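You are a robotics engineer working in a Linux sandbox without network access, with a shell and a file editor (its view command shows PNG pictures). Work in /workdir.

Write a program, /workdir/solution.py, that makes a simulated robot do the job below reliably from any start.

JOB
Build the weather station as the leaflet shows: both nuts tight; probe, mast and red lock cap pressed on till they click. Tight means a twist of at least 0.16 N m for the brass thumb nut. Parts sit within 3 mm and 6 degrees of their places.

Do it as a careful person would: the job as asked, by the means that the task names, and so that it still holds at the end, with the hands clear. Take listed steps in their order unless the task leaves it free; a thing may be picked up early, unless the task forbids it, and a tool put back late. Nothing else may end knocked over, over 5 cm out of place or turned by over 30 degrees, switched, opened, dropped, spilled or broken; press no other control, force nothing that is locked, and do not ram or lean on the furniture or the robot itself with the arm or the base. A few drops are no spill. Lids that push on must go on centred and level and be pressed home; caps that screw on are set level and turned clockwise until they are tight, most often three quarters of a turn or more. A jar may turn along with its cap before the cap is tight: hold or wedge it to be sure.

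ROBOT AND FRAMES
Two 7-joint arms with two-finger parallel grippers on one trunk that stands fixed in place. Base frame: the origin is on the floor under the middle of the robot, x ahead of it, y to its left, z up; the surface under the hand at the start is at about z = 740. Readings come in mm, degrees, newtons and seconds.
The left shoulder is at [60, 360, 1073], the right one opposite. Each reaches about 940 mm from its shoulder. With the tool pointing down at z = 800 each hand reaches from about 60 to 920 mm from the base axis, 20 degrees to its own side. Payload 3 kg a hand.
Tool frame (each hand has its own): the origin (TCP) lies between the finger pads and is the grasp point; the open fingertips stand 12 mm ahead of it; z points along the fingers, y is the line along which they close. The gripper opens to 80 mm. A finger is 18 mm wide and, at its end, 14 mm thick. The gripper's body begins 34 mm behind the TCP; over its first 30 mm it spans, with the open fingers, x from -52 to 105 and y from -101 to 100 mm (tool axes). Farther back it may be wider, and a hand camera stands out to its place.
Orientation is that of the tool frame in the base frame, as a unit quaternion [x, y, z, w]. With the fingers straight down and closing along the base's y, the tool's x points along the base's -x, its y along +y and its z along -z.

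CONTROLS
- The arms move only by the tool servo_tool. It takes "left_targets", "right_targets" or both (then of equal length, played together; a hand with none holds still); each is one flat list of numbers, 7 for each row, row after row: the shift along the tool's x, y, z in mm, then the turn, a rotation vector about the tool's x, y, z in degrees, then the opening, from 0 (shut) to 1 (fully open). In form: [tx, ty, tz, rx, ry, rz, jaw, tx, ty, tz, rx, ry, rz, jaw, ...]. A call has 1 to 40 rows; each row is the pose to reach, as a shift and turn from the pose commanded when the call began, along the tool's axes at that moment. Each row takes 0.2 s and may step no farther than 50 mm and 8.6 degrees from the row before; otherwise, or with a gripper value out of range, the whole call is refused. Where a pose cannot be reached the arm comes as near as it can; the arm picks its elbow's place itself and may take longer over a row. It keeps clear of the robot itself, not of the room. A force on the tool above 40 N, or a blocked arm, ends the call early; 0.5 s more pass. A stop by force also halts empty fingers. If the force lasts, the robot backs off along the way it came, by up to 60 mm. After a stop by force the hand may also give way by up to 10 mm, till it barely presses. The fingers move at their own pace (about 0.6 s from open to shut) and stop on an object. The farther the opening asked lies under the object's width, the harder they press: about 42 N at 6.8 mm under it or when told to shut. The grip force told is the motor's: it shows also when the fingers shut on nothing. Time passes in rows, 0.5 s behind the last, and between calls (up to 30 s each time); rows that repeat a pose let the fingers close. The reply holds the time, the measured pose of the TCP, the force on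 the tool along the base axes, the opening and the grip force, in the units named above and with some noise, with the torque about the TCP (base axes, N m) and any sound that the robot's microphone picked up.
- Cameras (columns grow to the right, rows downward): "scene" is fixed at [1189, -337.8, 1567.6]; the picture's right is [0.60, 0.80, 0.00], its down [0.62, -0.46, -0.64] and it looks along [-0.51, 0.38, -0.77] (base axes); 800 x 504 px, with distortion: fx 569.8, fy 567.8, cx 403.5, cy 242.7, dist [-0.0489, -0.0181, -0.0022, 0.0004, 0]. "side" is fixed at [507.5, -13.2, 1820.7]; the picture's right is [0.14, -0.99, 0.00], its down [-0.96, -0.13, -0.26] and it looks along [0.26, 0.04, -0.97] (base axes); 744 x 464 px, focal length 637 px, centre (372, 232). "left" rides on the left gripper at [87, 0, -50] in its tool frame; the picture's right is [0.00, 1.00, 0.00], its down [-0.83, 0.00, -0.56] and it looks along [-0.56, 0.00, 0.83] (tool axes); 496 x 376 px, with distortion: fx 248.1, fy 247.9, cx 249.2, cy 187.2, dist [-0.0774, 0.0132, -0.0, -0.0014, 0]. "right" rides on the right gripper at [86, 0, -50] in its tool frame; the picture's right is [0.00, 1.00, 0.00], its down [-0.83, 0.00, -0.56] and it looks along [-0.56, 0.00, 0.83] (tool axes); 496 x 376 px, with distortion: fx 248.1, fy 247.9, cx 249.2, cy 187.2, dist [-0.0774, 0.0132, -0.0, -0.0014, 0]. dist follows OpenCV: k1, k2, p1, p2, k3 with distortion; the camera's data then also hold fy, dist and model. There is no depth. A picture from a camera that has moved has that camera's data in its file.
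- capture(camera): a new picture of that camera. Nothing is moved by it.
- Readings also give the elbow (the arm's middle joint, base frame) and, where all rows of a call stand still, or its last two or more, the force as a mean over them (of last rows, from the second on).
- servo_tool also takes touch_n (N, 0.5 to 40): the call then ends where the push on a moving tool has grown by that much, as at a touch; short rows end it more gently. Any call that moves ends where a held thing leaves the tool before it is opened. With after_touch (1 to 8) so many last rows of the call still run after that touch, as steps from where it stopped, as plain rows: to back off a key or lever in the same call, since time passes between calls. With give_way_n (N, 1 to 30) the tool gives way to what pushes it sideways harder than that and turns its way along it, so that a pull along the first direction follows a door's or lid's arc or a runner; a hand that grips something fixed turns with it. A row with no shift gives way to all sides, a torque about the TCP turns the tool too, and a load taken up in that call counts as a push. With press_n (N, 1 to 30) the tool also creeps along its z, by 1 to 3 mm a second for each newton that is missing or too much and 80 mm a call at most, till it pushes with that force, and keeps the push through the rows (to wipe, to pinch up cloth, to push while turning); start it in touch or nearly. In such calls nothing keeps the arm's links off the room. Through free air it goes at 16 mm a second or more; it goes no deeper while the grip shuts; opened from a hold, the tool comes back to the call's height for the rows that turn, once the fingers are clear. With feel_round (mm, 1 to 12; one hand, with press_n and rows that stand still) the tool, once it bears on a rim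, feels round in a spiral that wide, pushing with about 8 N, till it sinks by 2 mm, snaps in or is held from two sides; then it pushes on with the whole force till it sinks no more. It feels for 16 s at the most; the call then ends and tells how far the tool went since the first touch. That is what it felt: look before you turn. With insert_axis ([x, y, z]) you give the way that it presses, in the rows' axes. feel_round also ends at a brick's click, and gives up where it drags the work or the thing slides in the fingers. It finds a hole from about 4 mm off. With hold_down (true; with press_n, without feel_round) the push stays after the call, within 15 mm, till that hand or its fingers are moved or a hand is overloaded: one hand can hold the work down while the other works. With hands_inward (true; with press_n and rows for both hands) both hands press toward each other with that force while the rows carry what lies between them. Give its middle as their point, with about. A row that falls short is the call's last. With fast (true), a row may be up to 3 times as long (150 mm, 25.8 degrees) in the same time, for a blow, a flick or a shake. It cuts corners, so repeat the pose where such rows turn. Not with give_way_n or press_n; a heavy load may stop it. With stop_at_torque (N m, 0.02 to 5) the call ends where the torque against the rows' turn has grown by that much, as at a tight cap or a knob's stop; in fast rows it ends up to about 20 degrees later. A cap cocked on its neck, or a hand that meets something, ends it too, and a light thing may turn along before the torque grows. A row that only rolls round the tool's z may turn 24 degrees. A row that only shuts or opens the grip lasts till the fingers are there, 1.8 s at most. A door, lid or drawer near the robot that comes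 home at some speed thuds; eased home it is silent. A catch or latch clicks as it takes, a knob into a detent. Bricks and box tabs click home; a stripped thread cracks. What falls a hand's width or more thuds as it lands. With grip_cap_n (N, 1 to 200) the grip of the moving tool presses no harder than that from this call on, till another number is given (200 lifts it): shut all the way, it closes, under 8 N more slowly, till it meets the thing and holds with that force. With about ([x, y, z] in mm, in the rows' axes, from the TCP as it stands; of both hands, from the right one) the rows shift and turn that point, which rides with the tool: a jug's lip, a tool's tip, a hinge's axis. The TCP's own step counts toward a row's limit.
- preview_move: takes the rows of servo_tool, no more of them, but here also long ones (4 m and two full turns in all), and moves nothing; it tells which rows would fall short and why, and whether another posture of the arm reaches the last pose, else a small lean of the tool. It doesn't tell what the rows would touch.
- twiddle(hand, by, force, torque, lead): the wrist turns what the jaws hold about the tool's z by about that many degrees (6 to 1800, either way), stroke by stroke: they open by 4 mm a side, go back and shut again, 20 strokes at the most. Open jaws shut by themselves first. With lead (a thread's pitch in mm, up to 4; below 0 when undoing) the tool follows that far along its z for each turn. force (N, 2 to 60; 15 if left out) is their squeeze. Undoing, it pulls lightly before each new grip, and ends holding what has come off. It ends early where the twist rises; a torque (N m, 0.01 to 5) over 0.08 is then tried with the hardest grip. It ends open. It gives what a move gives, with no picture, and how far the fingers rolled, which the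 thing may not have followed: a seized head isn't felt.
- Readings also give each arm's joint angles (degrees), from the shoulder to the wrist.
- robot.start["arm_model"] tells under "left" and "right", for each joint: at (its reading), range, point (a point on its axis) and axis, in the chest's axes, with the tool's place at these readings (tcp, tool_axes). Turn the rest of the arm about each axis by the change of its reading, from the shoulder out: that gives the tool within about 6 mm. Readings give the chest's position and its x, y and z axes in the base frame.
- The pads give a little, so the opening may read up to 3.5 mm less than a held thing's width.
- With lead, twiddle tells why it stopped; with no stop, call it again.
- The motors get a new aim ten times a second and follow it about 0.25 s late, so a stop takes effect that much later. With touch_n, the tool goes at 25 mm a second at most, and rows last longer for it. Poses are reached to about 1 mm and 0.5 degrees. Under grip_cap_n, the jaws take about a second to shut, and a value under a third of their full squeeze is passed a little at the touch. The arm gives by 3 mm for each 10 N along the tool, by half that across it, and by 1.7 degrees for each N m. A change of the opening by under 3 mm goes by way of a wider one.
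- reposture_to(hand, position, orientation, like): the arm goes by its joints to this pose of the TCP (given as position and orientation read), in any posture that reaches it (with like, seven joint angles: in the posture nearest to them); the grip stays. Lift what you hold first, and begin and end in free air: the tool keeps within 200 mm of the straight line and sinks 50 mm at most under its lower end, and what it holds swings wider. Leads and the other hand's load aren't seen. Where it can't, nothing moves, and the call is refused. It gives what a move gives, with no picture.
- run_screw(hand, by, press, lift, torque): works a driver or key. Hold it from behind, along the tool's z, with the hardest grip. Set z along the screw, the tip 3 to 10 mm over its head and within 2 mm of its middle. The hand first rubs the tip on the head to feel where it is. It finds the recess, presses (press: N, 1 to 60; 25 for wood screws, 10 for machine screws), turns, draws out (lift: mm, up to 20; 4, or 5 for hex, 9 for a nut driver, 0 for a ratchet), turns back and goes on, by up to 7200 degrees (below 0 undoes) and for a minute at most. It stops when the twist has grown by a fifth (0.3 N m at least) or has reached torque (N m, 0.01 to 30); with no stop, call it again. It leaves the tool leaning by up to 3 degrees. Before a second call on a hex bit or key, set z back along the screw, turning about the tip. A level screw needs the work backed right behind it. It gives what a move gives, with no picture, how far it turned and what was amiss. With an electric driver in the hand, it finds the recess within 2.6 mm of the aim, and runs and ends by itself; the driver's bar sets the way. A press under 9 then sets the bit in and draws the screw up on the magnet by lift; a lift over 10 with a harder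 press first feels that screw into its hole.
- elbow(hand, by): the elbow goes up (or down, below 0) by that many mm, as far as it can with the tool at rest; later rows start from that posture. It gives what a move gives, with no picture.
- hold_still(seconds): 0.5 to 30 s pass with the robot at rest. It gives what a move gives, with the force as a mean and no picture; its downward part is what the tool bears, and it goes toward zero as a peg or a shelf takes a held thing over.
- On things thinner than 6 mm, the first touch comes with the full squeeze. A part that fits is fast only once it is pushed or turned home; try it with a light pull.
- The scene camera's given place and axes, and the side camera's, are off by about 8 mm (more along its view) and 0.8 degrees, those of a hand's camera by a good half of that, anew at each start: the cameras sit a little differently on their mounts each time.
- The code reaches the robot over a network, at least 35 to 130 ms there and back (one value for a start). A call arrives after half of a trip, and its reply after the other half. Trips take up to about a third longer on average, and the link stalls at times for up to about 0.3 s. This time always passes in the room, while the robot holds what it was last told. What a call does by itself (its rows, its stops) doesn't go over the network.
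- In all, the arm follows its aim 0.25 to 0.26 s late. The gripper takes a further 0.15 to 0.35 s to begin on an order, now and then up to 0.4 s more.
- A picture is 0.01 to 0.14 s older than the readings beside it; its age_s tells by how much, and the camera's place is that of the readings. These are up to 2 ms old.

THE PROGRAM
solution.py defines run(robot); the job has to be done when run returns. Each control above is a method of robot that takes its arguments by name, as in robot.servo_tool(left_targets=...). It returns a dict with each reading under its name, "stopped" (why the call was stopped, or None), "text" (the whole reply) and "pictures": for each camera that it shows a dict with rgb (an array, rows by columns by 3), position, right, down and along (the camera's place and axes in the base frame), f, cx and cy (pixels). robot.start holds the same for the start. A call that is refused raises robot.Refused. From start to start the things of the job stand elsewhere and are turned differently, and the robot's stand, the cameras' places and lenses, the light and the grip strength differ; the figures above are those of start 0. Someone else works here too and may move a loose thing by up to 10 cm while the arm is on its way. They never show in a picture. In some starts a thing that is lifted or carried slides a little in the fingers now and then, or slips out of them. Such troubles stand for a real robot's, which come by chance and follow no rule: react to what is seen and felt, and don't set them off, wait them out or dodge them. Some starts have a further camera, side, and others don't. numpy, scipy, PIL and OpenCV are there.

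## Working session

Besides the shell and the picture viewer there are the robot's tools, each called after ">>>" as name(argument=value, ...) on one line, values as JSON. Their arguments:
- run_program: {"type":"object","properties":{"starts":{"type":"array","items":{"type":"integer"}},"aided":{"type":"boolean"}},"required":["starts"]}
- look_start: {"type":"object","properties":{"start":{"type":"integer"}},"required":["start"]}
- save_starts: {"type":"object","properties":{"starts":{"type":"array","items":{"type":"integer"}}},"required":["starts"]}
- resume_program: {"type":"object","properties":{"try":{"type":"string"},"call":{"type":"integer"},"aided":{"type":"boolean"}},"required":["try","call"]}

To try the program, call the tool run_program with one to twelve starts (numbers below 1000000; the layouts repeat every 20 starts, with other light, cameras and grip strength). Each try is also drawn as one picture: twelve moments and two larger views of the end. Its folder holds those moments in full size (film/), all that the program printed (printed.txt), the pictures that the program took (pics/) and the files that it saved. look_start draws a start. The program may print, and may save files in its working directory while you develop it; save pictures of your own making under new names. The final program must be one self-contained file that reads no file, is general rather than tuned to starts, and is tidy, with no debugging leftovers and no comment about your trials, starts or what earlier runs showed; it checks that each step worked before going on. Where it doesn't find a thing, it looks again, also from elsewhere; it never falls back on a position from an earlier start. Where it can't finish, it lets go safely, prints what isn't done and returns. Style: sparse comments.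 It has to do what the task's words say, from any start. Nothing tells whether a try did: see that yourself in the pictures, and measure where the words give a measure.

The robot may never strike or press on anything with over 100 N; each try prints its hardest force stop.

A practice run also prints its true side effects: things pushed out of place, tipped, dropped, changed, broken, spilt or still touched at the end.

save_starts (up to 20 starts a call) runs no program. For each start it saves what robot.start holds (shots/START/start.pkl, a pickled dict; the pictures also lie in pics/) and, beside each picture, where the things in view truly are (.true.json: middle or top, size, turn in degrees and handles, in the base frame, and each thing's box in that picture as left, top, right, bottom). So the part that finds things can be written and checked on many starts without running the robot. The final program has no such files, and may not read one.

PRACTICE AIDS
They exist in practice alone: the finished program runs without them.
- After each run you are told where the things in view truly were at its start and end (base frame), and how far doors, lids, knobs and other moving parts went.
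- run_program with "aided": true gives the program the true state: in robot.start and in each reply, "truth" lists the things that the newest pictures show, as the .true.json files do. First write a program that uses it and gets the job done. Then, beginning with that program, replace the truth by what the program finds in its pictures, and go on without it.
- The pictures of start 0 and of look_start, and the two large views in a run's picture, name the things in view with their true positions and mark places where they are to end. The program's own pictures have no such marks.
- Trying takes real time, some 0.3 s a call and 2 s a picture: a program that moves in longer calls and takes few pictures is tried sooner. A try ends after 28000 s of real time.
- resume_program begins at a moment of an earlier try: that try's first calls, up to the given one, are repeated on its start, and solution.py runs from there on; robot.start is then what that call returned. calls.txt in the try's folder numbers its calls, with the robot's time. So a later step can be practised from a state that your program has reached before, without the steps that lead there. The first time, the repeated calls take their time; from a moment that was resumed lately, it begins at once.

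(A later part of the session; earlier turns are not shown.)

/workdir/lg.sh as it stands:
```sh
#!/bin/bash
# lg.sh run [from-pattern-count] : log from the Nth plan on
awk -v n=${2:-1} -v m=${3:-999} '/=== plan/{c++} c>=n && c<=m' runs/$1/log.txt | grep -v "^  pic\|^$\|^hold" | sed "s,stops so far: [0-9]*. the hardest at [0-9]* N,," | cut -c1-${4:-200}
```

```bash
cd /workdir; grep -n "TROUBLE\|DONE\|=== plan" runs/021_start0/log.txt | cut -c1-120 | tail -22; ./lg.sh 021_start0 10 10 230 | head -90
```

```text
160:DONE plate
162:=== plan plate [667.7  213.06 749.09] 0 plan
189:DONE plate
191:=== plan plate [756.82 378.74 749.09] 0 plan
219:DONE plate
221:=== plan plate [666.73 378.27 749.09] 0 plan
246:DONE plate
248:=== plan roof [847.   379.35 749.09] 0 plan
272:DONE roof
274:=== plan nut [668.5   73.21 749.09] 0 plan
406:DONE nut
408:=== plan nut [668.83   3.42 749.09] 0 plan
532:DONE nut
534:=== plan mast [ 845.81 -150.62  761.09] 0 plan
632:TROUBLE the mast does not go on
757:TROUBLE the right hand was stopped on its way
835:TROUBLE the right hand was stopped on its way
952:TROUBLE the left hand was stopped on its way
1238:TROUBLE the right hand was stopped on its way
1241:TROUBLE the right hand was stopped on its way
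1269:=== plan mast [925.69 506.97 748.23] 83 plan
1271:=== plan mast [925.69 506.97 748.23] 83 aside
=== plan mast [ 845.81 -150.62  761.09] 0 plan
direct right lean 12 lift 4.49 yaw 120 -60 release 0 cost 16.37
  682.8 l 16  [769.1 6.9 1012.0] e[289.1 -333.1 -8.0] r46.6 F[-0.4 0.4 0.1] Mz0.01 op30.0 el218 left hand out of reach, approached as far as the arm can: row 3 (row 3: the arm is stretched
  688.9 r 22  [846.4 -152.1 852.5] e[1.9 -0.7 2.1] r0.4 F[-1.0 -0.2 1.1] Mz-0.05 op34.0 el-331
track mast 1 [(0.59), (0.59)] [0.17 0.2  0.  ] 0.00
  691.8 r 3 touch=8 [844.3 -151.6 805.6] e[0.1 -0.6 0.7] r0.4 F[0.5 -0.3 0.2] Mz-0.01 op34.0 el-327
  693.5 r 3  [844.3 -151.6 805.5] e[0.1 -0.6 0.6] r0.4 F[0.1 -0.3 0.5] Mz-0.02 op16.6 el-327
  694.9 r 4  [844.6 -150.5 834.0] e[0.4 0.5 -0.9] r0.5 F[0.7 -0.1 -0.3] Mz-0.02 op16.6 el-329
  696.0 r 0 elbow=-0.45 [844.7 -150.2 834.4] e[0.5 0.8 -0.5] r0.4 F[0.0 0.1 -0.5] Mz-0.01 op16.6 el-319 right hand out of reach, approached as far as the arm can: row 1
  700.7 r 25  [833.0 -123.8 1052.4] e[69.1 -170.4 100.3] r7.1 F[-0.9 -3.8 -1.3] Mz0.34 op16.6 el-359 right hand out of reach, approached as far as the arm can: row 11 (row 11: the arm would meet the other arm
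check_hold [(0.65), (0.64), (0.55)] [-0.71 -0.28 -0.63] [ 0.21 -0.58 -0.07]
track foot 10 [(0.48), (0.49)] [-0.35 -0.03  0.  ] 0.00
  703.0 r 16  [833.1 -123.7 1052.4] e[69.8 -170.3 120.0] r7.3 F[-0.6 -5.1 0.4] Mz0.34 op16.6 el-359 right hand out of reach, approached as far as the arm can: row 1 (row 1: the arm would meet the other arm
  703.8 r 5  [833.1 -123.7 1052.4] e[55.8 -136.2 0.0] r0.0 F[-2.1 -4.9 0.3] Mz0.33 op16.6 el-359 right hand out of reach, approached as far as the arm can: row 1 (row 1: the arm would meet the other arm
  704.6 r 5  [833.1 -123.7 1052.4] e[55.8 -136.2 0.0] r0.1 F[-0.9 -5.0 -0.8] Mz0.34 op16.6 el-359 right hand out of reach, approached as far as the arm can: row 1 (row 1: the arm would meet the other arm
  705.5 r 5  [833.1 -123.7 1052.4] e[55.8 -136.2 0.0] r0.0 F[-0.9 -4.9 0.3] Mz0.33 op16.6 el-359 right hand out of reach, approached as far as the arm can: row 1 (row 1: the arm would meet the other arm
height 133.00 off [  70.35 -169.87] False
  706.5 r 27 touch=4 [831.8 -122.5 1050.9] e[-1.3 1.2 132.0] r0.2 F[-0.6 0.4 -1.2] Mz0.04 op16.6 el-358 #2: TOUCH (hand on the other arm)
height 131.50 off [  69.03 -168.58] False
  719.3 r 5 press=20 feel_=3 [832.3 -122.7 971.3] e[-0.8 1.0 -79.5] r0.7 F[0.7 0.2 0.1] Mz-0.02 op16.6 el-380
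height 51.90 off [  69.36 -169.18] False
height 51.90 off [  69.36 -169.18] False
  722.1 r 11 touch=4 [832.5 -122.2 918.3] e[0.2 0.5 -0.6] r0.1 F[0.6 0.4 -0.3] Mz-0.01 op16.6 el-385
height -1.10 off [  69.64 -168.65] False
height -1.10 off [  69.64 -168.65] False
height -1.10 off [  69.64 -168.65] False
  723.7 r 5 press=20 [831.8 -121.8 888.1] e[-0.5 0.9 -30.8] r0.0 F[-0.5 -0.4 -0.2] Mz0.01 op16.6 el-385
  725.3 r 5 press=28 [832.1 -122.3 858.7] e[0.3 -0.5 -29.4] r0.1 F[-0.6 0.9 -0.3] Mz-0.02 op16.6 el-382
  726.7 r 4 touch=3 [832.8 -122.0 864.6] e[0.7 0.3 -0.1] r0.1 F[0.1 -0.7 -0.2] Mz-0.01 op16.6 el-384
  729.4 r 10  [831.8 -120.6 944.1] e[-0.3 1.7 -0.4] r0.1 F[-0.4 -0.2 0.6] Mz-0.03 op16.6 el-379
  731.5 r 0 elbow=-0.98 [832.0 -120.9 944.8] e[-0.1 1.4 0.3] r0.0 F[-0.8 1.1 -0.9] Mz-0.01 op16.6 el-309 right hand out of reach, approached as far as the arm can: row 1
  735.1 r 20  [832.7 -120.1 1041.5] e[69.4 -166.7 90.1] r7.5 F[-1.5 -1.0 -1.6] Mz0.16 op16.6 el-355 right hand out of reach, approached as far as the arm can: row 7 (row 7: the arm would meet the other arm
check_hold [(0.66), (0.63), (0.59)] [-0.38 -0.02  0.36] [ 0.02  0.37 -0.03]
track foot 10 [(0.49), (0.49)] [0.48 0.27 0.  ] 0.37
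  737.5 r 16  [832.7 -120.1 1041.4] e[69.4 -166.5 108.8] r7.8 F[-0.9 -1.8 -1.7] Mz0.17 op16.6 el-355 right hand out of reach, approached as far as the arm can: row 1 (row 1: the arm would meet the other arm
  738.4 r 5  [832.7 -120.1 1041.4] e[55.6 -133.2 0.0] r0.0 F[-1.3 -0.8 -2.1] Mz0.16 op16.6 el-355 right hand out of reach, approached as far as the arm can: row 1 (row 1: the arm would meet the other arm
  739.2 r 5  [832.7 -120.1 1041.4] e[55.6 -133.2 0.0] r0.1 F[-1.7 -1.2 -1.6] Mz0.18 op16.6 el-355 right hand out of reach, approached as far as the arm can: row 1 (row 1: the arm would meet the other arm
  740.0 r 5  [832.7 -120.1 1041.4] e[55.6 -133.2 0.0] r0.0 F[-1.8 -0.8 -1.0] Mz0.14 op16.6 el-355 right hand out of reach, approached as far as the arm can: row 1 (row 1: the arm would meet the other arm
height 121.80 off [  69.98 -166.74] False
  745.6 r 25 touch=4 [831.7 -119.1 919.1] e[-1.0 1.0 -0.0] r0.4 F[-0.7 0.7 0.0] Mz0.01 op16.6 el-385
height -0.50 off [  68.87 -165.67] False
height -0.50 off [  68.87 -165.67] False
height -0.50 off [  68.87 -165.67] False
  747.2 r 5 press=20 [831.6 -119.6 889.6] e[-1.1 0.5 -29.5] r0.4 F[0.1 0.5 0.3] Mz0.00 op16.6 el-380
  748.8 r 5 press=28 [831.7 -119.7 859.2] e[0.1 -0.1 -30.4] r0.1 F[0.3 1.3 -0.4] Mz-0.01 op16.6 el-382
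  750.2 r 4 touch=3 [831.5 -119.9 865.4] e[-0.2 -0.2 0.2] r0.1 F[0.6 0.2 -0.7] Mz0.00 op16.6 el-382
  752.9 r 10  [831.7 -120.1 944.5] e[0.0 -0.4 0.1] r0.1 F[0.4 0.2 -0.9] Mz0.02 op16.6 el-380
  754.0 l 18  [768.7 9.7 1020.8] e[288.7 -330.3 0.8] r46.9 F[0.0 0.4 -0.3] Mz0.00 op30.0 el221 left hand out of reach, approached as far as the arm can: row 2 (row 2: the arm is stretched
  755.5 r 0 elbow=-0.96 [831.6 -119.8 944.8] e[-0.1 -0.1 0.4] r0.0 F[0.1 0.8 -0.2] Mz-0.02 op16.6 el-343 right hand out of reach, approached as far as the arm can: row 1
  758.9 r 21  [828.4 -114.1 1040.2] e[57.7 -99.3 32.1] r59.9 F[0.1 -0.3 -0.6] Mz-0.02 op16.6 el-353 right hand out of reach, approached as far as the arm can: row 7 (row 7: the arm would meet the other arm
  760.0 l 0 elbow=0.94 [768.5 9.5 1021.7] e[-0.2 -0.2 0.9] r0.0 F[0.1 -0.3 0.0] Mz0.00 op30.0 el220 left hand out of reach, approached as far as the arm can: row 1
  761.1 l 18  [767.6 9.9 1027.1] e[287.6 -330.1 7.1] r46.9 F[0.0 0.0 -0.6] Mz0.00 op30.0 el220 left hand out of reach, approached as far as the arm can: row 2 (row 2: the arm is stretched
  762.1 r 0 elbow=-0.96 [828.2 -114.4 1040.5] e[-0.2 -0.3 0.3] r0.2 F[-1.1 0.3 -0.5] Mz0.00 op16.6 el-352 right hand out of reach, approached as far as the arm can: row 1
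  763.0 r 11  [828.3 -114.5 1040.4] e[102.0 -148.0 23.2] r17.9 F[0.6 -0.2 0.1] Mz0.00 op16.6 el-352 right hand out of reach, approached as far as the arm can: row 1 (row 1: the arm would meet the other arm
track foot 10 [(0.49), (0.49)] [ 0.08 -0.52  0.  ] -0.06
track foot 10 [(0.49), (0.49)] [ 0.08 -0.52  0.  ] -0.06
  788.8 r 0 elbow=-0.95 [828.3 -114.5 1040.4] e[0.0 0.0 0.0] r0.0 F[-1.2 -0.2 -0.3] Mz-0.01 op16.6 el-352 right hand out of reach, approached as far as the arm can: row 1
  789.6 r 13  [828.3 -114.5 1040.4] e[65.0 -160.4 88.8] r4.6 F[-0.4 0.4 0.0] Mz-0.01 op16.6 el-352 right hand out of reach, approached as far as the arm can: row 1 (row 1: the arm would meet the other arm
check_hold [(0.66), (0.63), (0.57)] [ 0.19  0.09 -0.01] [-0.11  0.25 -0.  ]
track foot 10 [(0.49), (0.49)] [-0.12 -0.19  0.  ] 0.08
  791.8 r 15  [828.1 -113.2 1040.3] e[64.9 -158.9 107.6] r4.7 F[-0.5 -0.5 -0.2] Mz-0.01 op16.6 el-352 right hand out of reach, approached as far as the arm can: row 1 (row 1: the arm would meet the other arm
  792.6 r 5  [828.0 -113.1 1040.3] e[51.8 -127.0 0.0] r0.1 F[-0.5 0.5 0.5] Mz-0.03 op16.6 el-352 right hand out of reach, approached as far as the arm can: row 1 (row 1: the arm would meet the other arm
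  793.4 r 5  [828.0 -113.1 1040.3] e[51.8 -127.0 0.0] r0.0 F[-1.1 0.9 0.3] Mz0.01 op16.6 el-352 right hand out of reach, approached as far as the arm can: row 1 (row 1: the arm would meet the other arm
  794.2 r 5  [828.0 -113.1 1040.3] e[51.8 -127.0 0.0] r0.0 F[0.6 0.2 -0.4] Mz0.02 op16.6 el-352 right hand out of reach, approached as far as the arm can: row 1 (row 1: the arm would meet the other arm
height 120.60 off [  64.64 -159.2 ] False
  799.8 r 25 touch=4 [826.6 -113.5 920.2] e[-1.4 -0.4 1.0] r0.0 F[-0.3 -0.4 0.1] Mz0.00 op16.6 el-378
height 0.50 off [  63.24 -159.6 ] False
height 0.50 off [  63.24 -159.6 ] False
height 0.50 off [  63.24 -159.6 ] False
  801.4 r 5 press=20 [827.0 -113.5 889.8] e[-1.0 -0.4 -29.4] r0.0 F[0.1 0.1 0.6] Mz-0.03 op16.6 el-377
  803.0 r 5 press=28 [826.8 -113.1 860.5] e[-0.2 0.4 -29.3] r0.0 F[0.1 0.0 0.1] Mz-0.01 op16.6 el-374
  804.5 r 4 touch=3 [826.7 -113.2 866.4] e[-0.1 -0.1 -0.1] r0.0 F[-0.1 0.4 0.4] Mz-0.02 op16.6 el-375
  807.1 r 10  [826.5 -113.2 945.4] e[-0.3 -0.1 0.6] r0.0 F[0.4 0.4 0.8] Mz0.03 op16.6 el-372
  808.4 r 0 elbow=-0.9 [826.9 -114.6 944.2] e[0.1 -1.5 -0.6] r0.2 F[0.5 -0.2 -0.1] Mz-0.01 op16.6 el-351 right hand out of reach, approached as far as the arm can: row 1
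  811.3 r 19  [825.5 -112.7 1041.3] e[62.3 -158.4 89.6] r4.6 F[-0.3 0.0 -0.1] Mz0.03 op16.6 el-357 right hand out of reach, approached as far as the arm can: row 7 (row 7: the arm would meet the other arm
check_hold [(0.64), (0.61), (0.61)] [-0.01  0.01  0.01] [-0.02  0.06 -0.03]
track foot 10 [(0.5), (0.5)] [0.08 0.21 0.  ] 0.03
  813.1 r 15  [825.5 -112.8 1041.3] e[62.2 -158.7 108.6] r4.6 F[-0.1 0.4 0.2] Mz0.00 op16.6 el-357 right hand out of reach, approached as far as the arm can: row 1 (row 1: the arm would meet the other arm
  813.9 r 5  [825.5 -112.8 1041.3] e[49.8 -126.9 0.0] r0.0 F[0.1 0.2 0.4] Mz-0.03 op16.6 el-357 right hand out of reach, approached as far as the arm can: row 1 (row 1: the arm would meet the other arm
  814.7 r 5  [825.5 -112.8 1041.3] e[49.8 -126.9 0.0] r0.0 F[0.1 -0.7 0.3] Mz-0.01 op16.6 el-357 right hand out of reach, approached as far as the arm can: row 1 (row 1: the arm would meet the other arm
  815.5 r 5  [825.5 -112.8 1041.3] e[49.8 -126.9 0.0] r0.0 F[0.3 -0.3 0.3] Mz-0.03 op16.6 el-357 right hand out of reach, approached as far as the arm can: row 1 (row 1: the arm would meet the other arm
height 121.60 off [  62.06 -159.11] False
  821.2 r 25 touch=4 [826.2 -112.2 919.2] e[0.7 0.6 0.0] r0.0 F[0.0 -1.0 -0.1] Mz0.00 op16.6 el-379
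height -0.50 off [  62.76 -158.51] False
height -0.50 off [  62.76 -158.51] False
height -0.50 off [  62.76 -158.51] False
  822.8 r 5 press=20 [826.4 -112.2 889.2] e[0.9 0.6 -30.0] r0.0 F[-0.6 -0.2 -1.0] Mz0.02 op16.6 el-377
  824.4 r 5 press=28 [826.0 -111.4 859.3] e[-0.4 0.8 -29.9] r0.0 F[0.8 -0.4 -0.1] Mz0.04 op16.6 el-375
  825.8 r 4 touch=3 [826.4 -112.0 865.8] e[0.4 -0.6 0.5] r0.0 F[1.2 0.1 -1.0] Mz0.00 op16.6 el-378
  828.4 r 10  [826.2 -112.0 943.7] e[0.2 -0.6 -0.5] r0.0 F[0.6 -0.3 -0.6] Mz0.04 op16.6 el-378
```

```bash
cd /workdir; for s in 0 1 2 5 10 11 15 19; do echo "== $s"; grep -n "out of reach\|TROUBLE\|blocked" runs/021_start$s/log.txt | grep -v "elbow=" | head -9 | cut -c1-330 | sed 's/approached as far as the arm can//; s/F\[[^]]*\]//'; done
```

```text
== 0
436:  540.7 l 16  [768.2 9.0 1019.2] e[-3.4 1.7 76.7] r0.6  Mz-0.01 op29.8 el220 left hand out of reach, : row 10 (row 10: the arm is stretched
536:  682.8 l 16  [769.1 6.9 1012.0] e[289.1 -333.1 -8.0] r46.6  Mz0.01 op30.0 el218 left hand out of reach, : row 3 (row 3: the arm is stretched
545:  700.7 r 25  [833.0 -123.8 1052.4] e[69.1 -170.4 100.3] r7.1  Mz0.34 op16.6 el-359 right hand out of reach, : row 11 (row 11: the arm would meet the other arm
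549:  703.0 r 16  [833.1 -123.7 1052.4] e[69.8 -170.3 120.0] r7.3  Mz0.34 op16.6 el-359 right hand out of reach, : row 1 (row 1: the arm would meet the other arm
550:  703.8 r 5  [833.1 -123.7 1052.4] e[55.8 -136.2 0.0] r0.0  Mz0.33 op16.6 el-359 right hand out of reach, : row 1 (row 1: the arm would meet the other arm
551:  704.6 r 5  [833.1 -123.7 1052.4] e[55.8 -136.2 0.0] r0.1  Mz0.34 op16.6 el-359 right hand out of reach, : row 1 (row 1: the arm would meet the other arm
552:  705.5 r 5  [833.1 -123.7 1052.4] e[55.8 -136.2 0.0] r0.0  Mz0.33 op16.6 el-359 right hand out of reach, : row 1 (row 1: the arm would meet the other arm
568:  735.1 r 20  [832.7 -120.1 1041.5] e[69.4 -166.7 90.1] r7.5  Mz0.16 op16.6 el-355 right hand out of reach, : row 7 (row 7: the arm would meet the other arm
572:  737.5 r 16  [832.7 -120.1 1041.4] e[69.4 -166.5 108.8] r7.8  Mz0.17 op16.6 el-355 right hand out of reach, : row 1 (row 1: the arm would meet the other arm
== 1
147:TROUBLE the plate is not where it was
896:  1095.2 r 14  [490.4 -318.6 1021.8] e[10.4 21.4 1.8] r1.7  Mz0.00 op79.9 el-419 the right forearm leant on something, up to 47 N #12: the arm was blocked
897:TROUBLE the right hand was stopped on its way
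935:  1148.8 r 15  [520.6 -261.1 1017.7] e[40.6 78.9 -2.3] r14.6  Mz0.00 op79.9 el-428 the right forearm leant on something, up to 67 N hardest press of base, trunk or arm so far: 41 N #13: the arm was blocked (forearm on something outside)
936:TROUBLE the right hand was stopped on its way
975:  1196.4 r 15  [534.1 -231.6 1019.3] e[54.1 108.4 -0.7] r20.9  Mz0.00 op79.9 el-429 the right forearm leant on something, up to 134 N hardest press of base, trunk or arm so far: 41 N #12: the arm was blocked (forearm on something outside)
976:TROUBLE the right hand was stopped on its way
== 2
175:TROUBLE the plate slipped out of the fingers
609:TROUBLE the hub slipped out of the fingers
924:  1317.7 r 17  [515.5 -340.0 1016.9] e[35.5 0.0 -3.1] r5.8  Mz0.01 op80.0 el-420 the right forearm leant on something, up to 50 N #16: the arm was blocked (forearm on something outside)
== 5
150:TROUBLE the plate slipped out of the fingers
322:TROUBLE the roof slipped out of the fingers
735:  890.8 r 4  [754.4 16.3 969.1] e[-2.1 -2.5 4.9] r5.8  Mz0.02 op11.2 el-198 right hand out of reach, : row 3 (row 3: the arm is stretched
737:  892.7 r 2  [755.0 16.6 969.3] e[-3.5 -5.9 5.1] r5.9  Mz0.01 op11.2 el-204 right hand out of reach, : row 1 (row 1: the arm is stretched
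742:  912.2 r 5 press=8 feel_=3 [754.4 17.0 962.2] e[0.0 -0.8 -0.6] r0.6  Mz-0.03 op11.2 el-197 right hand out of reach, : row 5 (row 5: the arm is stretched went: [-1.2, -0.6, -0.4]
747:  930.4 r 5 press=8 feel_=3 [755.4 20.2 962.7] e[1.0 3.2 0.5] r0.3  Mz0.00 op11.2 el-199 right hand out of reach, : row 5 (row 5: the arm is stretched went: [1.1, 3.5, 0.3]
752:  948.7 r 5 press=8 feel_=3 [754.5 16.5 962.0] e[-0.9 -3.7 -0.7] r0.8  Mz-0.02 op11.2 el-211 right hand out of reach, : row 5 (row 5: the arm is stretched went: [-1.0, -4.0, -0.9]
== 10
703:  975.4 r 17  [488.7 -320.6 1018.4] e[8.7 19.4 -1.6] r3.4  Mz-0.01 op79.9 el-418 the right forearm leant on something, up to 33 N #16: the arm was blocked (forearm on something outside)
704:TROUBLE the right hand was stopped on its way
763:  1066.5 r 18  [508.1 -204.5 1017.8] e[28.1 135.5 -2.2] r23.7  Mz0.01 op79.9 el-430 the right forearm leant on something, up to 111 N hardest press of base, trunk or arm so far: 54 N #14: the arm was blocked (forearm on something outside)
764:TROUBLE the right hand was stopped on its way
863:  1256.7 r 14  [808.4 -137.8 896.3] e[-5.4 -21.4 0.6] r27.4  Mz-0.02 op79.9 el-369 right hand out of reach, : row 9 (row 9: joint 1 at its end (1 is at the shoulder) hardest press of base, trunk or arm so far: 54 N
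872:  1264.5 r 21  [768.3 -188.7 894.5] e[107.9 207.7 11.4] r94.6  Mz0.02 op79.9 el-455 the right upper arm leant on something, up to 52 N hardest press of base, trunk or arm so far: 54 N #6: the arm was blocked (upper arm on something outside)
873:TROUBLE the right hand was stopped on its way
876:TROUBLE the right hand was stopped on its way
969:  1420.4 r 14  [808.3 -138.6 896.6] e[-5.5 -22.2 0.9] r28.6  Mz-0.04 op79.9 el-370 right hand out of reach, : row 9 (row 9: joint 1 at its end (1 is at the shoulder) hardest press of base, trunk or arm so far: 54 N
== 11
== 15
== 19
856:  1174.0 l 21  [739.0 12.4 1069.1] e[-14.7 -21.4 75.8] r44.6  Mz0.00 op14.3 el208 left hand out of reach, : row 9 (row 9: the arm is stretched
```

```bash
cd /workdir; ./lg.sh 021_start0 9 9 200 | tail -42
```

```text
  623.4 l 5 stop_=0.1 give_=1.5 [772.4 7.4 892.9] e[0.1 -0.0 -0.9] r0.2 F[0.8 0.5 -0.1] Mz0.01 op22.4 el248
stroke 6 237.94 True 0.25 0
  625.0 l 3  [772.5 7.5 893.8] e[0.2 0.1 -0.0] r0.3 F[0.2 -0.4 -0.1] Mz0.02 op30.0 el246
  626.6 l 5  [773.4 7.9 893.6] e[1.1 0.5 -0.2] r0.6 F[-0.9 1.1 -0.6] Mz0.01 op30.0 el230
  628.2 l 5  [772.6 7.6 893.1] e[0.3 0.2 -0.7] r0.4 F[0.1 -0.2 -0.5] Mz-0.03 op30.0 el210
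  629.2 l 2  [772.6 7.5 892.9] e[0.7 0.1 -0.4] r0.2 F[0.2 -0.4 0.9] Mz-0.03 op30.0 el210
  630.8 l 3  [772.2 7.8 892.9] e[0.3 0.4 -0.4] r0.2 F[-1.5 -0.2 0.7] Mz-0.01 op22.1 el211
  632.9 l 5 stop_=0.1 give_=1.5 [772.1 6.9 892.5] e[0.2 -0.5 -0.8] r0.4 F[-2.7 -2.1 -0.2] Mz0.00 op22.1 el228
  635.0 l 5 stop_=0.1 give_=1.5 [771.7 7.3 892.2] e[-0.2 -0.1 -1.1] r0.3 F[-3.0 2.9 0.5] Mz-0.01 op22.1 el245
stroke 7 238.28 True 0.25 0
  637.0 l 3  [771.6 7.4 892.1] e[-0.3 0.0 -1.2] r0.4 F[0.2 0.1 0.9] Mz-0.01 op30.4 el247
  638.6 l 5  [771.6 6.8 893.1] e[-0.3 -0.6 -0.2] r0.6 F[-0.6 0.3 0.2] Mz-0.02 op30.4 el227
  640.2 l 5  [771.6 6.8 892.6] e[-0.3 -0.6 -0.7] r0.6 F[0.6 0.0 0.4] Mz0.01 op30.4 el210
  641.3 l 2  [772.3 7.7 891.8] e[0.3 -0.0 -0.9] r0.4 F[-0.7 1.4 -0.5] Mz0.00 op30.4 el212
  642.9 l 3  [771.5 7.5 892.1] e[-0.5 -0.2 -0.6] r0.5 F[-0.1 0.3 0.3] Mz-0.01 op21.9 el212
  644.9 l 5 stop_=0.1 give_=1.5 [771.5 6.4 891.8] e[-0.5 -1.3 -0.9] r0.3 F[-1.2 -2.3 0.9] Mz0.01 op21.9 el228
  647.1 l 5 stop_=0.1 give_=1.5 [771.0 7.0 891.3] e[-1.0 -0.7 -1.4] r0.2 F[-3.7 3.3 0.0] Mz0.05 op21.9 el247
stroke 8 238.11 True 0.25 0
  649.1 l 3  [770.7 7.0 891.1] e[-1.3 -0.7 -1.6] r0.3 F[-0.7 0.0 -0.6] Mz0.00 op29.9 el247
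  650.8 l 5  [770.7 6.2 892.6] e[-1.3 -1.5 -0.1] r0.4 F[-0.5 -0.1 0.1] Mz-0.06 op29.9 el231
  652.4 l 5  [771.5 6.7 892.1] e[-0.5 -1.0 -0.6] r0.5 F[-1.0 0.2 -0.5] Mz-0.03 op29.9 el209
  653.4 l 2  [771.0 6.9 891.7] e[-0.8 -0.9 -0.2] r0.2 F[0.0 0.0 -0.6] Mz-0.02 op29.9 el210
  655.0 l 3  [770.9 6.8 891.4] e[-0.9 -1.0 -0.5] r0.2 F[-0.7 -0.3 0.8] Mz-0.02 op22.3 el210
  656.3 l 5 stop_=0.1 give_=1.5 [770.8 6.9 891.3] e[-1.0 -0.9 -0.6] r83.6 F[-1.0 1.8 0.6] Mz0.08 op22.2 el216 #3: the torque grew by the amount asked
stroke 9 35.39 False 0.25 0
  657.9 l 3  [770.8 6.9 891.4] e[0.0 0.0 0.1] r0.0 F[-0.4 0.0 -0.7] Mz0.02 op30.4 el216
  658.9 l 2  [771.1 7.2 891.6] e[0.3 0.3 0.3] r0.4 F[-0.1 0.4 -0.9] Mz-0.02 op30.4 el210
  659.9 l 2  [771.0 7.1 891.6] e[-0.1 0.2 0.3] r0.2 F[0.6 0.3 0.8] Mz-0.03 op30.4 el210
  661.5 l 3  [771.1 7.0 891.7] e[0.0 0.1 0.4] r0.1 F[1.4 -0.7 0.0] Mz-0.01 op21.6 el210
  669.2 l 27 stop_=0.25 [771.0 6.8 891.6] e[-0.1 -0.1 0.3] r16.6 F[0.4 0.7 0.0] Mz-0.05 op21.7 el215 #20: the torque grew by the amount asked
stroke 10 33.44 False 0.25 1
  670.9 l 3  [771.0 6.8 891.6] e[0.0 0.0 0.0] r0.1 F[0.0 -0.3 -1.1] Mz-0.01 op29.7 el215
  671.9 l 2  [771.0 6.9 891.3] e[0.0 0.1 -0.3] r0.7 F[-0.4 0.3 0.2] Mz0.01 op29.7 el213
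  672.9 l 2  [771.0 6.7 891.3] e[-0.1 -0.2 -0.3] r0.4 F[0.2 0.6 -0.6] Mz-0.01 op29.7 el213
  674.3 l 3  [770.6 6.9 891.4] e[-0.5 -0.0 -0.2] r0.4 F[-2.0 1.0 1.1] Mz0.00 op21.8 el213
  675.5 l 27 stop_=0.25 [770.7 6.9 891.4] e[-0.4 -0.0 -0.2] r47.5 F[-1.0 0.9 0.6] Mz-0.11 op21.8 el214 #3: the torque grew by the amount asked
stroke 11 2.51 False 0.25 2
  677.1 l 3  [770.7 6.9 891.4] e[0.0 0.0 0.0] r0.5 F[0.8 -0.2 0.8] Mz-0.02 op30.0 el214
  678.7 l 5  [771.1 6.2 941.5] e[0.4 -0.7 0.1] r0.5 F[0.6 1.0 0.8] Mz0.01 op30.0 el214
track foot 10 [(0.47), (0.47)] [-0.47 -1.44  0.  ] -0.89
placed nut 0.65 [-0.02 -0.31  0.75] 1.10 0.00
DONE nut
```

```bash
cd /workdir; sed -n 880,900p runs/021_start1/log.txt | cut -c1-220; ls runs/021_start1; tail -3 runs/021_start1/calls.txt | cut -c1-400; cat runs/021_start1/printed.txt | tail
```

```text
  1070.0 r 3  [769.2 41.9 951.8] e[0.0 -0.1 -0.8] r0.0 F[-0.3 0.4 0.1] Mz0.00 op19.2 el-211
  1071.6 r 5  [771.2 42.0 1002.9] e[2.0 0.0 0.3] r0.0 F[-0.2 -0.1 -0.2] Mz0.02 op19.2 el-212
  pic 84 right drift 1.35
track foot 15 [(0.38), (0.36)] [-0.4  -0.46  0.  ] -0.65
track hub 3 [(0.38), (0.39)] [-0.29 -0.42 -0.  ] 0.00
placed cup 0.14 [ 0.86 -0.37  0.14] 0.40 1.80
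  1082.0 r 20  [770.8 44.0 1026.9] e[-0.6 -0.2 -1.0] r0.3 F[0.7 -0.4 -0.2] Mz0.01 op79.9 el-193
  1084.3 r 9  [771.4 45.2 1027.8] e[-0.6 0.1 -0.1] r0.4 F[-0.1 0.4 1.0] Mz0.03 op79.9 el-186
  pic 85 right drift 0.62
track foot 15 [(0.39), (0.39)] [-0.4  -0.31  0.  ] 0.34
track hub 3 [(0.43), (0.42)] [-0.07 -0.07  0.  ] 0.00
placed cup 0.47 [ 1.48 -0.33 -0.59] 1.70 -0.80
DONE cup

=== plan cap [ 664.42 -109.71  749.56] 0 plan
direct left lean 0 lift 1.50 yaw 15 30 release 0 cost 4.79
  1095.2 r 14  [490.4 -318.6 1021.8] e[10.4 21.4 1.8] r1.7 F[0.2 -1.3 0.4] Mz0.00 op79.9 el-419 the right forearm leant on something, up to 47 N #12: the arm was blocked
TROUBLE the right hand was stopped on its way
  1100.2 r 21  [666.1 -129.0 883.5] e[0.1 -0.0 -0.6] r0.2 F[0.4 -0.6 0.2] Mz0.00 op79.9 el-226
  pic 86 right drift 1.38
  1103.7 r 13  [645.6 -116.0 884.4] e[-0.6 0.3 0.3] r0.4 F[-0.8 -0.1 0.4] Mz0.00 op79.9 el-202
calls.txt
film
film.png
log.txt
pics
printed.txt
solution.py
state001.pkl
state002.pkl
state003.pkl
state004.pkl
state005.pkl
state006.pkl
state007.pkl
state008.pkl
state009.pkl
state010.pkl
state011.pkl
state012.pkl
state013.pkl
state014.pkl
state015.pkl
state016.pkl
state017.pkl
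state018.pkl
state019.pkl
state020.pkl
state021.pkl
state022.pkl
state023.pkl
state024.pkl
state025.pkl
state026.pkl
state027.pkl
state028.pkl
state029.pkl
state030.pkl
state031.pkl
state032.pkl
state033.pkl
state034.pkl
state035.pkl
state036.pkl
state037.pkl
state038.pkl
state039.pkl
state040.pkl
state041.pkl
state042.pkl
state043.pkl
state044.pkl
state045.pkl
state046.pkl
state047.pkl
state048.pkl
state049.pkl
state050.pkl
state051.pkl
state052.pkl
state053.pkl
state054.pkl
state055.pkl
state056.pkl
state057.pkl
state058.pkl
state059.pkl
state060.pkl
state061.pkl
state062.pkl
state063.pkl
state064.pkl
state065.pkl
state066.pkl
state067.pkl
state068.pkl
state069.pkl
state070.pkl
state071.pkl
state072.pkl
state073.pkl
state074.pkl
state075.pkl
state076.pkl
state077.pkl
state078.pkl
state079.pkl
state080.pkl
state081.pkl
state082.pkl
state083.pkl
state084.pkl
state085.pkl
state086.pkl
state087.pkl
state088.pkl
state089.pkl
state090.pkl
state091.pkl
state092.pkl
state093.pkl
state094.pkl
state095.pkl
state096.pkl
state097.pkl
state098.pkl
state099.pkl
state100.pkl
state101.pkl
state102.pkl
state103.pkl
state104.pkl
state105.pkl
state106.pkl
567 1278.8 s capture
568 1285.6 s servo_tool
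569 1287.0 s servo_tool
Trying again: the plate is not where it was
Trying again: the right hand was stopped on its way
Trying again: the right hand was stopped on its way
Trying again: the right hand was stopped on its way
The weather station is built.
```

View /workdir/runs/021_start10/film.png

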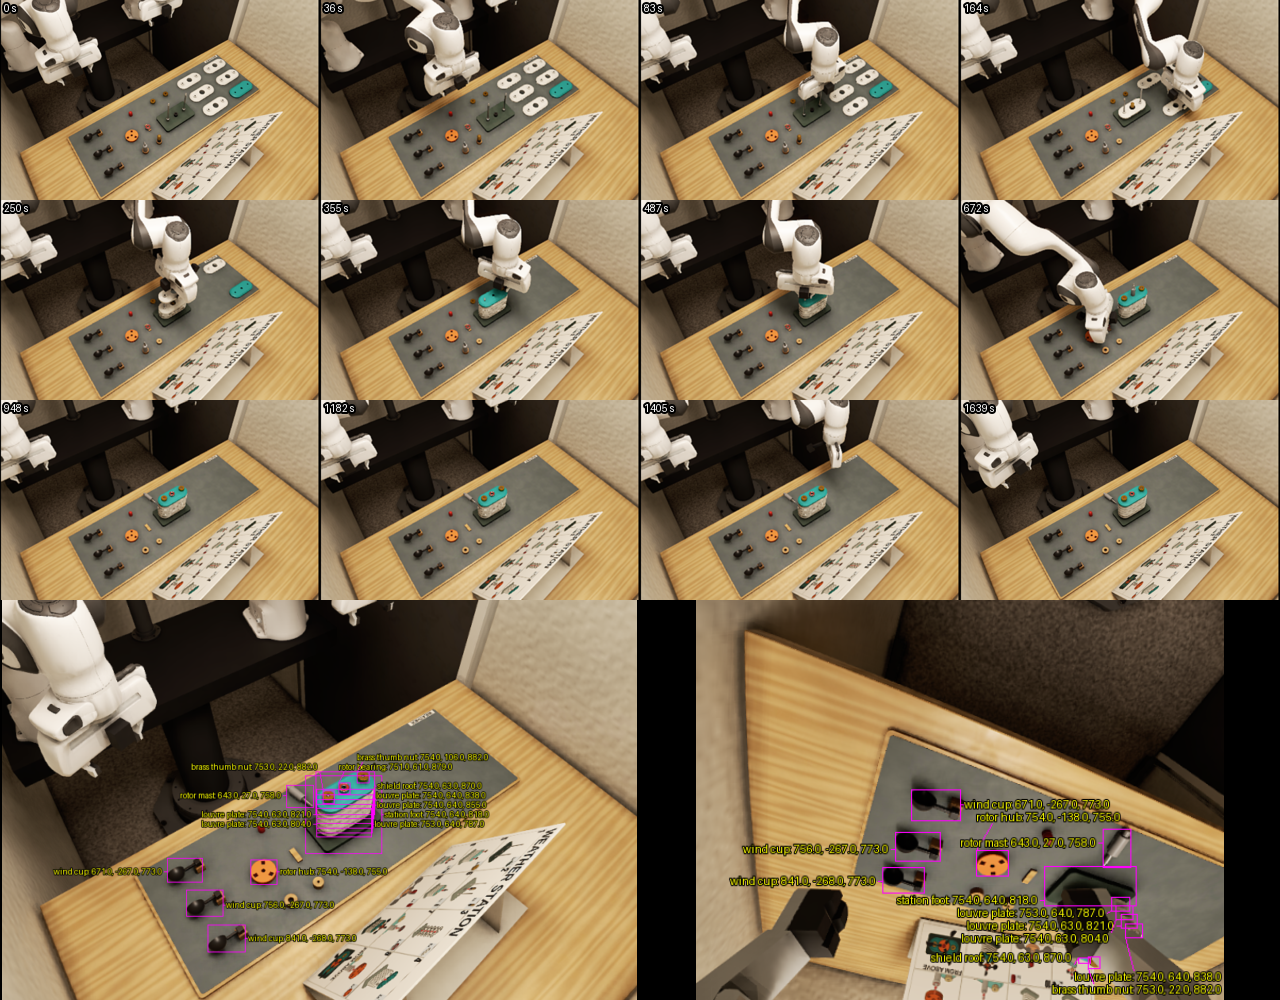

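```bash
cd /workdir; ./lg.sh 021_start10 10 11 190 | head -64 | sed 's/approached as far as the arm can//'
```

```text
=== plan mast [ 839.02 -128.01  761.11] 0 plan
direct right lean 12 lift 4.49 yaw 120 -45 release 0 cost 16.06
  636.4 l 16  [479.4 338.9 1021.4] e[-0.6 -1.1 1.4] r0.4 F[1.0 0.6 -0.6] Mz0.02 op29.6 el386
  640.8 r 18  [838.9 -129.8 851.8] e[1.2 -1.0 1.4] r0.4 F[-0.6 0.9 -0.2] Mz0.02 op33.8 el-289
track mast 1 [(0.57), (0.57)] [ 0.16 -0.1   0.  ] 0.00
  643.6 r 3 touch=8 [838.3 -127.9 805.4] e[0.8 0.6 0.4] r0.4 F[0.4 0.3 0.9] Mz-0.03 op33.8 el-283
  644.6 r 2  [837.8 -129.0 805.3] e[0.6 0.3 0.3] r0.4 F[0.7 -0.3 -0.5] Mz-0.01 op33.8 el-286
  646.2 r 3  [837.8 -129.0 804.8] e[0.6 0.3 -0.2] r0.4 F[0.3 0.0 0.2] Mz0.01 op16.5 el-286
  647.5 r 4  [836.5 -129.0 833.6] e[-0.7 0.3 -1.4] r0.5 F[-0.3 -0.4 -0.6] Mz0.01 op16.5 el-284
  653.1 r 23  [752.9 63.1 949.9] e[0.3 0.8 -1.4] r0.4 F[0.3 -0.8 -0.8] Mz-0.01 op16.5 el-224
check_hold [(0.73), (0.7), (0.65)] [-0.7  -0.06 -0.55] [-0.26  0.06  0.05]
track foot 10 [(0.58), (0.56)] [-0.03 -0.29  0.  ] 0.00
  655.9 r 3  [751.6 62.1 930.4] e[-0.2 0.8 -1.8] r0.3 F[-0.6 0.6 0.1] Mz0.00 op16.5 el-222
height 11.80 off [-0.48  0.22] False
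  657.0 r 3 touch=4 [752.1 62.1 919.9] e[0.3 0.8 -0.0] r0.2 F[1.6 2.5 1.3] Mz-0.03 op16.5 el-223
height 1.30 off [0.18 0.28] False
height 1.30 off [0.18 0.28] False
height 1.30 off [0.18 0.28] False
  658.6 r 5 press=20 [753.0 62.7 918.8] e[1.2 1.4 -1.1] r0.6 F[-1.4 0.3 19.7] Mz0.02 op16.5 el-223 heard: snap
height 0.20 off [1.45 1.12] True
  660.8 r 3  [753.0 62.7 918.9] e[0.0 0.0 0.1] r0.2 F[-1.0 0.4 -0.7] Mz-0.01 op24.6 el-223
  662.3 r 5  [752.3 62.9 954.5] e[-0.7 0.2 -14.3] r0.7 F[0.0 0.9 0.2] Mz0.01 op24.6 el-225
track foot 10 [(0.56), (0.56)] [-0.07 -0.52  0.  ] 0.15
placed mast 0.61 [-0.58  0.53 -0.07] 0.50 -0.10
DONE mast
=== plan bearing [758.91 -62.65 755.11] 0 plan
direct right lean 12 lift 4.49 yaw 135 120 release 0 cost 16.96
  669.2 r 14  [755.7 -66.4 814.3] e[-2.2 -2.7 -1.6] r0.7 F[0.4 0.4 0.1] Mz0.01 op37.7 el-277
track bearing 1 [(0.49), (0.49)] [ 0.35 -0.62  0.  ] 0.00
  671.8 r 3 touch=8 [758.0 -65.5 771.1] e[-0.6 -1.7 -0.2] r0.7 F[0.5 0.3 -0.7] Mz-0.01 op37.7 el-274
  672.8 r 2  [758.1 -64.0 771.2] e[-0.7 -1.1 0.1] r0.7 F[-0.1 0.4 -0.7] Mz-0.03 op37.7 el-270
  674.4 r 3  [758.4 -64.0 771.6] e[-0.4 -1.1 0.5] r0.6 F[0.0 0.2 0.2] Mz0.00 op20.6 el-273
  675.7 r 4  [759.1 -63.6 801.6] e[0.3 -0.7 0.5] r0.6 F[0.0 0.1 -0.8] Mz-0.01 op20.6 el-273
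  681.7 r 25  [754.8 63.3 984.0] e[1.5 0.8 -0.0] r0.6 F[-0.3 0.0 0.1] Mz0.01 op20.6 el-223
check_hold [0.0, -0.03, (0.53)] [-4.18  0.   -1.25] [ 0.02 20.34 -0.01]
track foot 11 [(0.49), (0.49)] [-0.27  0.52  0.  ] 0.00
  684.6 r 4  [746.7 56.3 961.6] e[0.5 -0.5 1.3] r0.4 F[-0.1 0.6 -0.3] Mz0.00 op20.6 el-260
  685.6 r 2  [747.2 57.3 961.4] e[0.8 -0.2 1.1] r0.4 F[0.1 -0.1 -0.4] Mz-0.02 op20.6 el-258
height 32.60 off [0.24 0.12] False
  686.7 r 7 touch=4 [747.7 57.7 957.2] e[1.3 0.2 30.0] r0.5 F[0.6 0.4 -1.0] Mz0.02 op20.4 el-256 #3: TOUCH
height 28.40 off [0.71 0.52] False
  692.1 r 5 press=8 feel_=3 [749.6 59.7 947.2] e[3.2 2.2 -9.9] r0.3 F[0.2 0.2 1.3] Mz-0.03 op20.7 el-255 went: [1.6, 1.1, -7.5] #5: SANK
height 18.50 off [2.73 2.53] False
height 18.50 off [2.73 2.53] False
  693.1 r 4 touch=4 [749.6 59.7 947.3] e[0.0 0.0 19.1] r0.1 F[1.0 0.3 -0.7] Mz-0.02 op20.7 el-255 #2: TOUCH
height 18.60 off [2.74 2.53] False
  698.6 r 5 press=8 feel_=3 [750.3 60.6 931.6] e[0.7 0.9 -15.6] r0.7 F[0.0 -0.2 1.2] Mz0.02 op20.7 el-253 went: [0.6, 1.0, -15.6] #5: SANK
height 3.00 off [3.52 3.53] False
height 3.00 off [3.52 3.53] False
  699.7 r 1 touch=4 [750.2 60.6 931.6] e[-0.1 0.0 3.5] r0.0 F[-0.7 0.1 1.3] Mz0.02 op20.5 el-253 #1: TOUCH
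height 3.00 off [3.42 3.53] False
  716.8 r 5 press=8 feel_=3 [746.9 60.8 932.0] e[-3.4 0.2 0.4] r2.5 F[5.4 0.9 7.6] Mz-0.03 op20.5 el-244 went: [-3.4, 0.3, 0.3]
height 3.50 off [0.52 3.45] False
height 3.50 off [0.52 3.45] False
  717.9 r 1 touch=4 [747.0 60.5 932.4] e[0.1 -0.3 4.4] r0.6 F[3.2 0.1 0.2] Mz0.02 op20.4 el-250 #1: TOUCH
height 3.90 off [0.58 3.21] False
  727.0 r 5 press=8 feel_=3 [750.1 61.1 931.6] e[3.2 0.3 -0.4] r0.8 F[-3.1 -2.8 -0.2] Mz-0.04 op20.7 el-251 went: [3.2, 0.5, -0.4] #5: SANK
height 3.00 off [3.56 3.76] False
height 3.00 off [3.56 3.76] False
  728.7 r 6  [750.0 62.6 971.8] e[-0.1 1.5 -0.3] r0.2 F[0.4 0.4 0.1] Mz0.03 op20.7 el-251
  730.3 r 5  [746.6 59.0 979.9] e[-0.3 1.8 0.7] r0.3 F[0.8 0.2 -0.2] Mz-0.02 op20.6 el-261
check_hold [0.0, -0.03, -0.06] [1.98 0.   1.96] [-0.16  1.3   0.11]
track foot 11 [(0.63), (0.63)] [-0.23  0.16  0.  ] 0.27
  733.0 r 3  [746.8 57.2 959.7] e[0.0 0.6 -0.3] r0.4 F[0.4 0.3 0.5] Mz-0.03 op20.7 el-259
```

```bash
cd /workdir; grep -n "pic \|check_hold\|TROUBLE" runs/021_start10/log.txt | sed -n '/^5[0-9][0-9]/,$p' | head -40 | cut -c1-110; cat dev/ov.py; for s in 1 2 5 11 15 19; do grep -A3 "heard: snap" runs/021_start$s/log.txt | grep " 5  \[" | cut -c1-70; done
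```

```text
518:  pic 43 left drift 0.50
527:  pic 44 right drift 0.75
535:  pic 45 right drift 1.00
536:check_hold [(0.73), (0.7), (0.65)] [-0.7  -0.06 -0.55] [-0.26  0.06  0.05]
548:  pic 46 right drift 1.02
556:  pic 47 right drift 1.32
564:  pic 48 right drift 0.91
565:check_hold [0.0, -0.03, (0.53)] [-4.18  0.   -1.25] [ 0.02 20.34 -0.01]
592:  pic 49 right drift 1.15
593:check_hold [0.0, -0.03, -0.06] [1.98 0.   1.96] [-0.16  1.3   0.11]
619:  pic 50 right drift 1.62
622:  pic 51 right drift 0.77
626:  pic 52 right drift 1.59
627:check_hold [0.0, -0.03, -0.06] [ 0.72 -0.01 -0.42] [ 0.18 -0.01 -0.12]
637:  pic 53 right drift 1.35
641:  pic 54 right drift 1.68
644:  pic 55 right drift 0.38
649:  pic 56 left drift 0.86
651:  pic 57 left drift 0.68
653:  pic 58 left drift 0.21
663:  pic 59 left drift 0.62
665:  pic 60 left drift 0.66
667:  pic 61 left drift 0.93
672:  pic 62 left drift 0.40
677:  pic 63 left drift 0.52
679:  pic 64 left drift 0.48
681:  pic 65 left drift 0.62
690:  pic 66 right drift 1.11
692:  pic 67 right drift 0.48
694:  pic 68 right drift 0.67
704:TROUBLE the right hand was stopped on its way
706:  pic 69 right drift 1.01
708:  pic 70 right drift 0.74
710:  pic 71 right drift 0.99
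723:  pic 72 right drift 0.85
725:  pic 73 right drift 0.62
727:  pic 74 right drift 0.89
734:  pic 75 right drift 1.17
736:  pic 76 right drift 0.37
738:  pic 77 right drift 0.95
# ov.py scale run:n ... : overlays
exec(open('/workdir/dev/h.py').read())
sc=float(sys.argv[1]); ims=[]
for a in sys.argv[2:]:
    run,n=a.split(':')[:2]; v,s=state(run,int(n)); mode=a.split(':')[2] if a.count(':')>1 else 'b'
    ps=s['built']+s['held']+(s['loose'] if 'l' in mode else [])
    if 'n' in mode: ims.append(cv2.resize((255*(v.raw[...,::-1]/255.)**0.7).astype(np.uint8),None,fx=sc,fy=sc,interpolation=cv2.INTER_CUBIC)); continue
    ims.append(draw(v,ps,ps+s['holders'],sc,25,full='f' in mode,gamma=0.75))
sheet(ims)
  725.5 r 5  [751.6 31.5 956.4] e[-0.2 -0.1 -12.9] r0.6 F[0.2 -0.5 0.5
  1195.0 l 5  [753.7 34.0 1000.1] e[0.9 0.1 -13.2] r0.6 F[-1.0 0.6 -0.
```

```bash
cd /workdir; cat dev/h.py | head -70; python3 dev/ov.py 1.6 021_start10:48:n 021_start10:49:n 021_start10:50:n 021_start10:52:n
```

```text
import os; os.environ["OMP_NUM_THREADS"]=os.environ["OPENBLAS_NUM_THREADS"]="1"
import sys,json,glob,pickle,os,time
import numpy as np,cv2
np.set_printoptions(precision=2,suppress=True,linewidth=200)
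for _f in sorted(glob.glob('/workdir/src/*.py')): exec(compile(open(_f).read(),_f,'exec'))
def loadpic(f):
    d=json.load(open(f[:-4]+'.json')); d['rgb']=cv2.imread(f)[...,::-1].copy(); return d
def start(i): return pickle.load(open(f'/workdir/shots/{i%20}/start.pkl','rb'))
def truth(i):
    out=[]
    for f in sorted(glob.glob(f'/workdir/shots/{i%20}/pics/*.true.json')):
        for t in json.load(open(f))['things']:
            if not any(t['name']==o['name'] and t['centre']==o['centre'] for o in out): out.append(t)
    return out
KIND={'station foot':('foot',69.5),'louvre plate':('plate',8),'shield roof':('roof',6),'rotor bearing':('bearing',3),'rotor hub':('hub',6),'wind cup':('cup',6),'humidity probe':('probe',16),'brass thumb nut':('nut',6),'rotor mast':('mast',30),'lock cap':('cap',12)}
def true_parts(i):
    out=[]
    for t in truth(i):
        if t['name'] not in KIND: continue
        k,h=KIND[t['name']]; T=at(*t['centre'],t['yaw'])@at(0,0,-h)
        if k=='foot': T[2,3]=749
        if k=='cup': T=T@at(-29,-3,0)@frame(turn=(0,2,0))
        out.append(Part(k,T))
    return out
def cams(i):
    s=start(i); out={}
    for h in ('left','right'):
        T=frame(s[h+'_position']); T[:3,:3]=Rotation.from_quat(s[h+'_orientation']).as_matrix()
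        out[h]=Camera(inv(T)@camera_pose(s['pictures'][h]))
    return out
def views(run,cam,opening=80):
    out={}
    for f in sorted(glob.glob(f'/workdir/runs/{run}/pics/*.png')):
        n=os.path.basename(f)[:-4]; h=n.split('_')[1]
        if h in cam:
            p=loadpic(f); v=View(p,cam[h],camera_pose(p)@inv(cam[h].mount),opening); v.raw=p['rgb']; v.hand=h; v.name=n; out[n]=v
    return out
def draw(v,parts,things=(),sc=4,pad=12,full=False,gamma=0.6,extra=None):
    P=[v.outline(p,things)[0] for p in parts]+([extra] if extra is not None else [])
    uv=v.project(np.vstack(P))
    if full or len(uv)==0: lo,hi=np.zeros(2,int),v.size
    else: lo=np.maximum(uv.min(0)-pad,0).astype(int); hi=np.minimum(uv.max(0)+pad,v.size).astype(int)
    im=cv2.resize(v.raw[lo[1]:hi[1],lo[0]:hi[0],::-1],None,fx=sc,fy=sc,interpolation=cv2.INTER_CUBIC)
    im=(255*(im/255.)**gamma).astype(np.uint8)
    for p in (uv-lo+.5)*sc-.5: cv2.circle(im,tuple(np.round(p*16).astype(int).tolist()),int(10+2*sc),(0,255,0),-1,cv2.LINE_AA,4)
    return im
def sheet(ims,out='/tmp/a.png',W=1600):
    x=y=h=0; pos=[]
    for i in ims:
        if x+i.shape[1]>W: x=0;y+=h+2;h=0
        pos.append((x,y)); x+=i.shape[1]+2; h=max(h,i.shape[0])
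    o=np.zeros((y+h,max(p[0]+i.shape[1] for p,i in zip(pos,ims)),3),np.uint8)
    for (x,y),i in zip(pos,ims): o[y:y+i.shape[0],x:x+i.shape[1]]=i
    cv2.imwrite(out,o)
def cal0():
    X=pickle.load(open('/workdir/dev/X.pkl','rb')); c=cams(0)
    for h in c: c[h].correct(np.array([X[h+str(i)] for i in range(6)]+[0.5,0.5,0]))
    return c
KIT=[('foot',0,0)]+[('plate',-175,y) for y in (-120,-30,60)]+[('plate',-340,y) for y in (-120,-30)]+[('roof',-340,60),('nut',-35,-120),('nut',35,-120),('probe',125,55),('mast',190,55),('bearing',125,-25),('hub',200,-30),('cap',150,-120)]+[('cup',300,y) for y in (-115,-30,55)]
def kit_parts(i):
    T=[p for p in true_parts(i) if p.kind!='cup']; F=[p for p in T if p.kind=='foot'][0].pose
    A=np.array([min(([x,y,0] for k,x,y in KIT if k==p.kind),key=lambda q:norm(moved(F,np.array(q,float))[:2]-p.position[:2])) for p in T],float); B=np.array([p.position for p in T])
    x=least_squares(lambda x:(moved(at(x[0],x[1],0,x[2]),A)-B)[:,:2].ravel(),[*F[:2,3],yaw_of(F)]).x
    return [Part(k,at(x[0],x[1],749,x[2])@at(a,b,HOLDER_HEIGHT.get(k,0))@frame(turn=(0,2*(k=='cup'),0))) for k,a,b in KIT]
def state(run,n):
    s=pickle.load(open(f'/workdir/runs/{run}/state{n:03d}.pkl','rb'))
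    fs=[f for f in sorted(glob.glob(f'/workdir/runs/{run}/pics/*.png'),key=lambda f:int(os.path.basename(f).split('_')[0])) if int(os.path.basename(f).split('_')[0])>0 and 'scene' not in f and 'side' not in f]
    p=loadpic(fs[n-1]); c=Camera(s['mount']); c.correct(s['fix']); c.grey=s['grey']
    v=View(p,c,s['given']@inv(s['mount']),s['opening']); v.raw=p['rgb']; v.file=fs[n-1]
    s['built']=[Part(*x) for x in s['built']]; s['loose']=[Part(*x) for x in s['loose']]; s['holders']=[Part('holder',T,HOLDERS[k]) for k,T in s['holders']]
```

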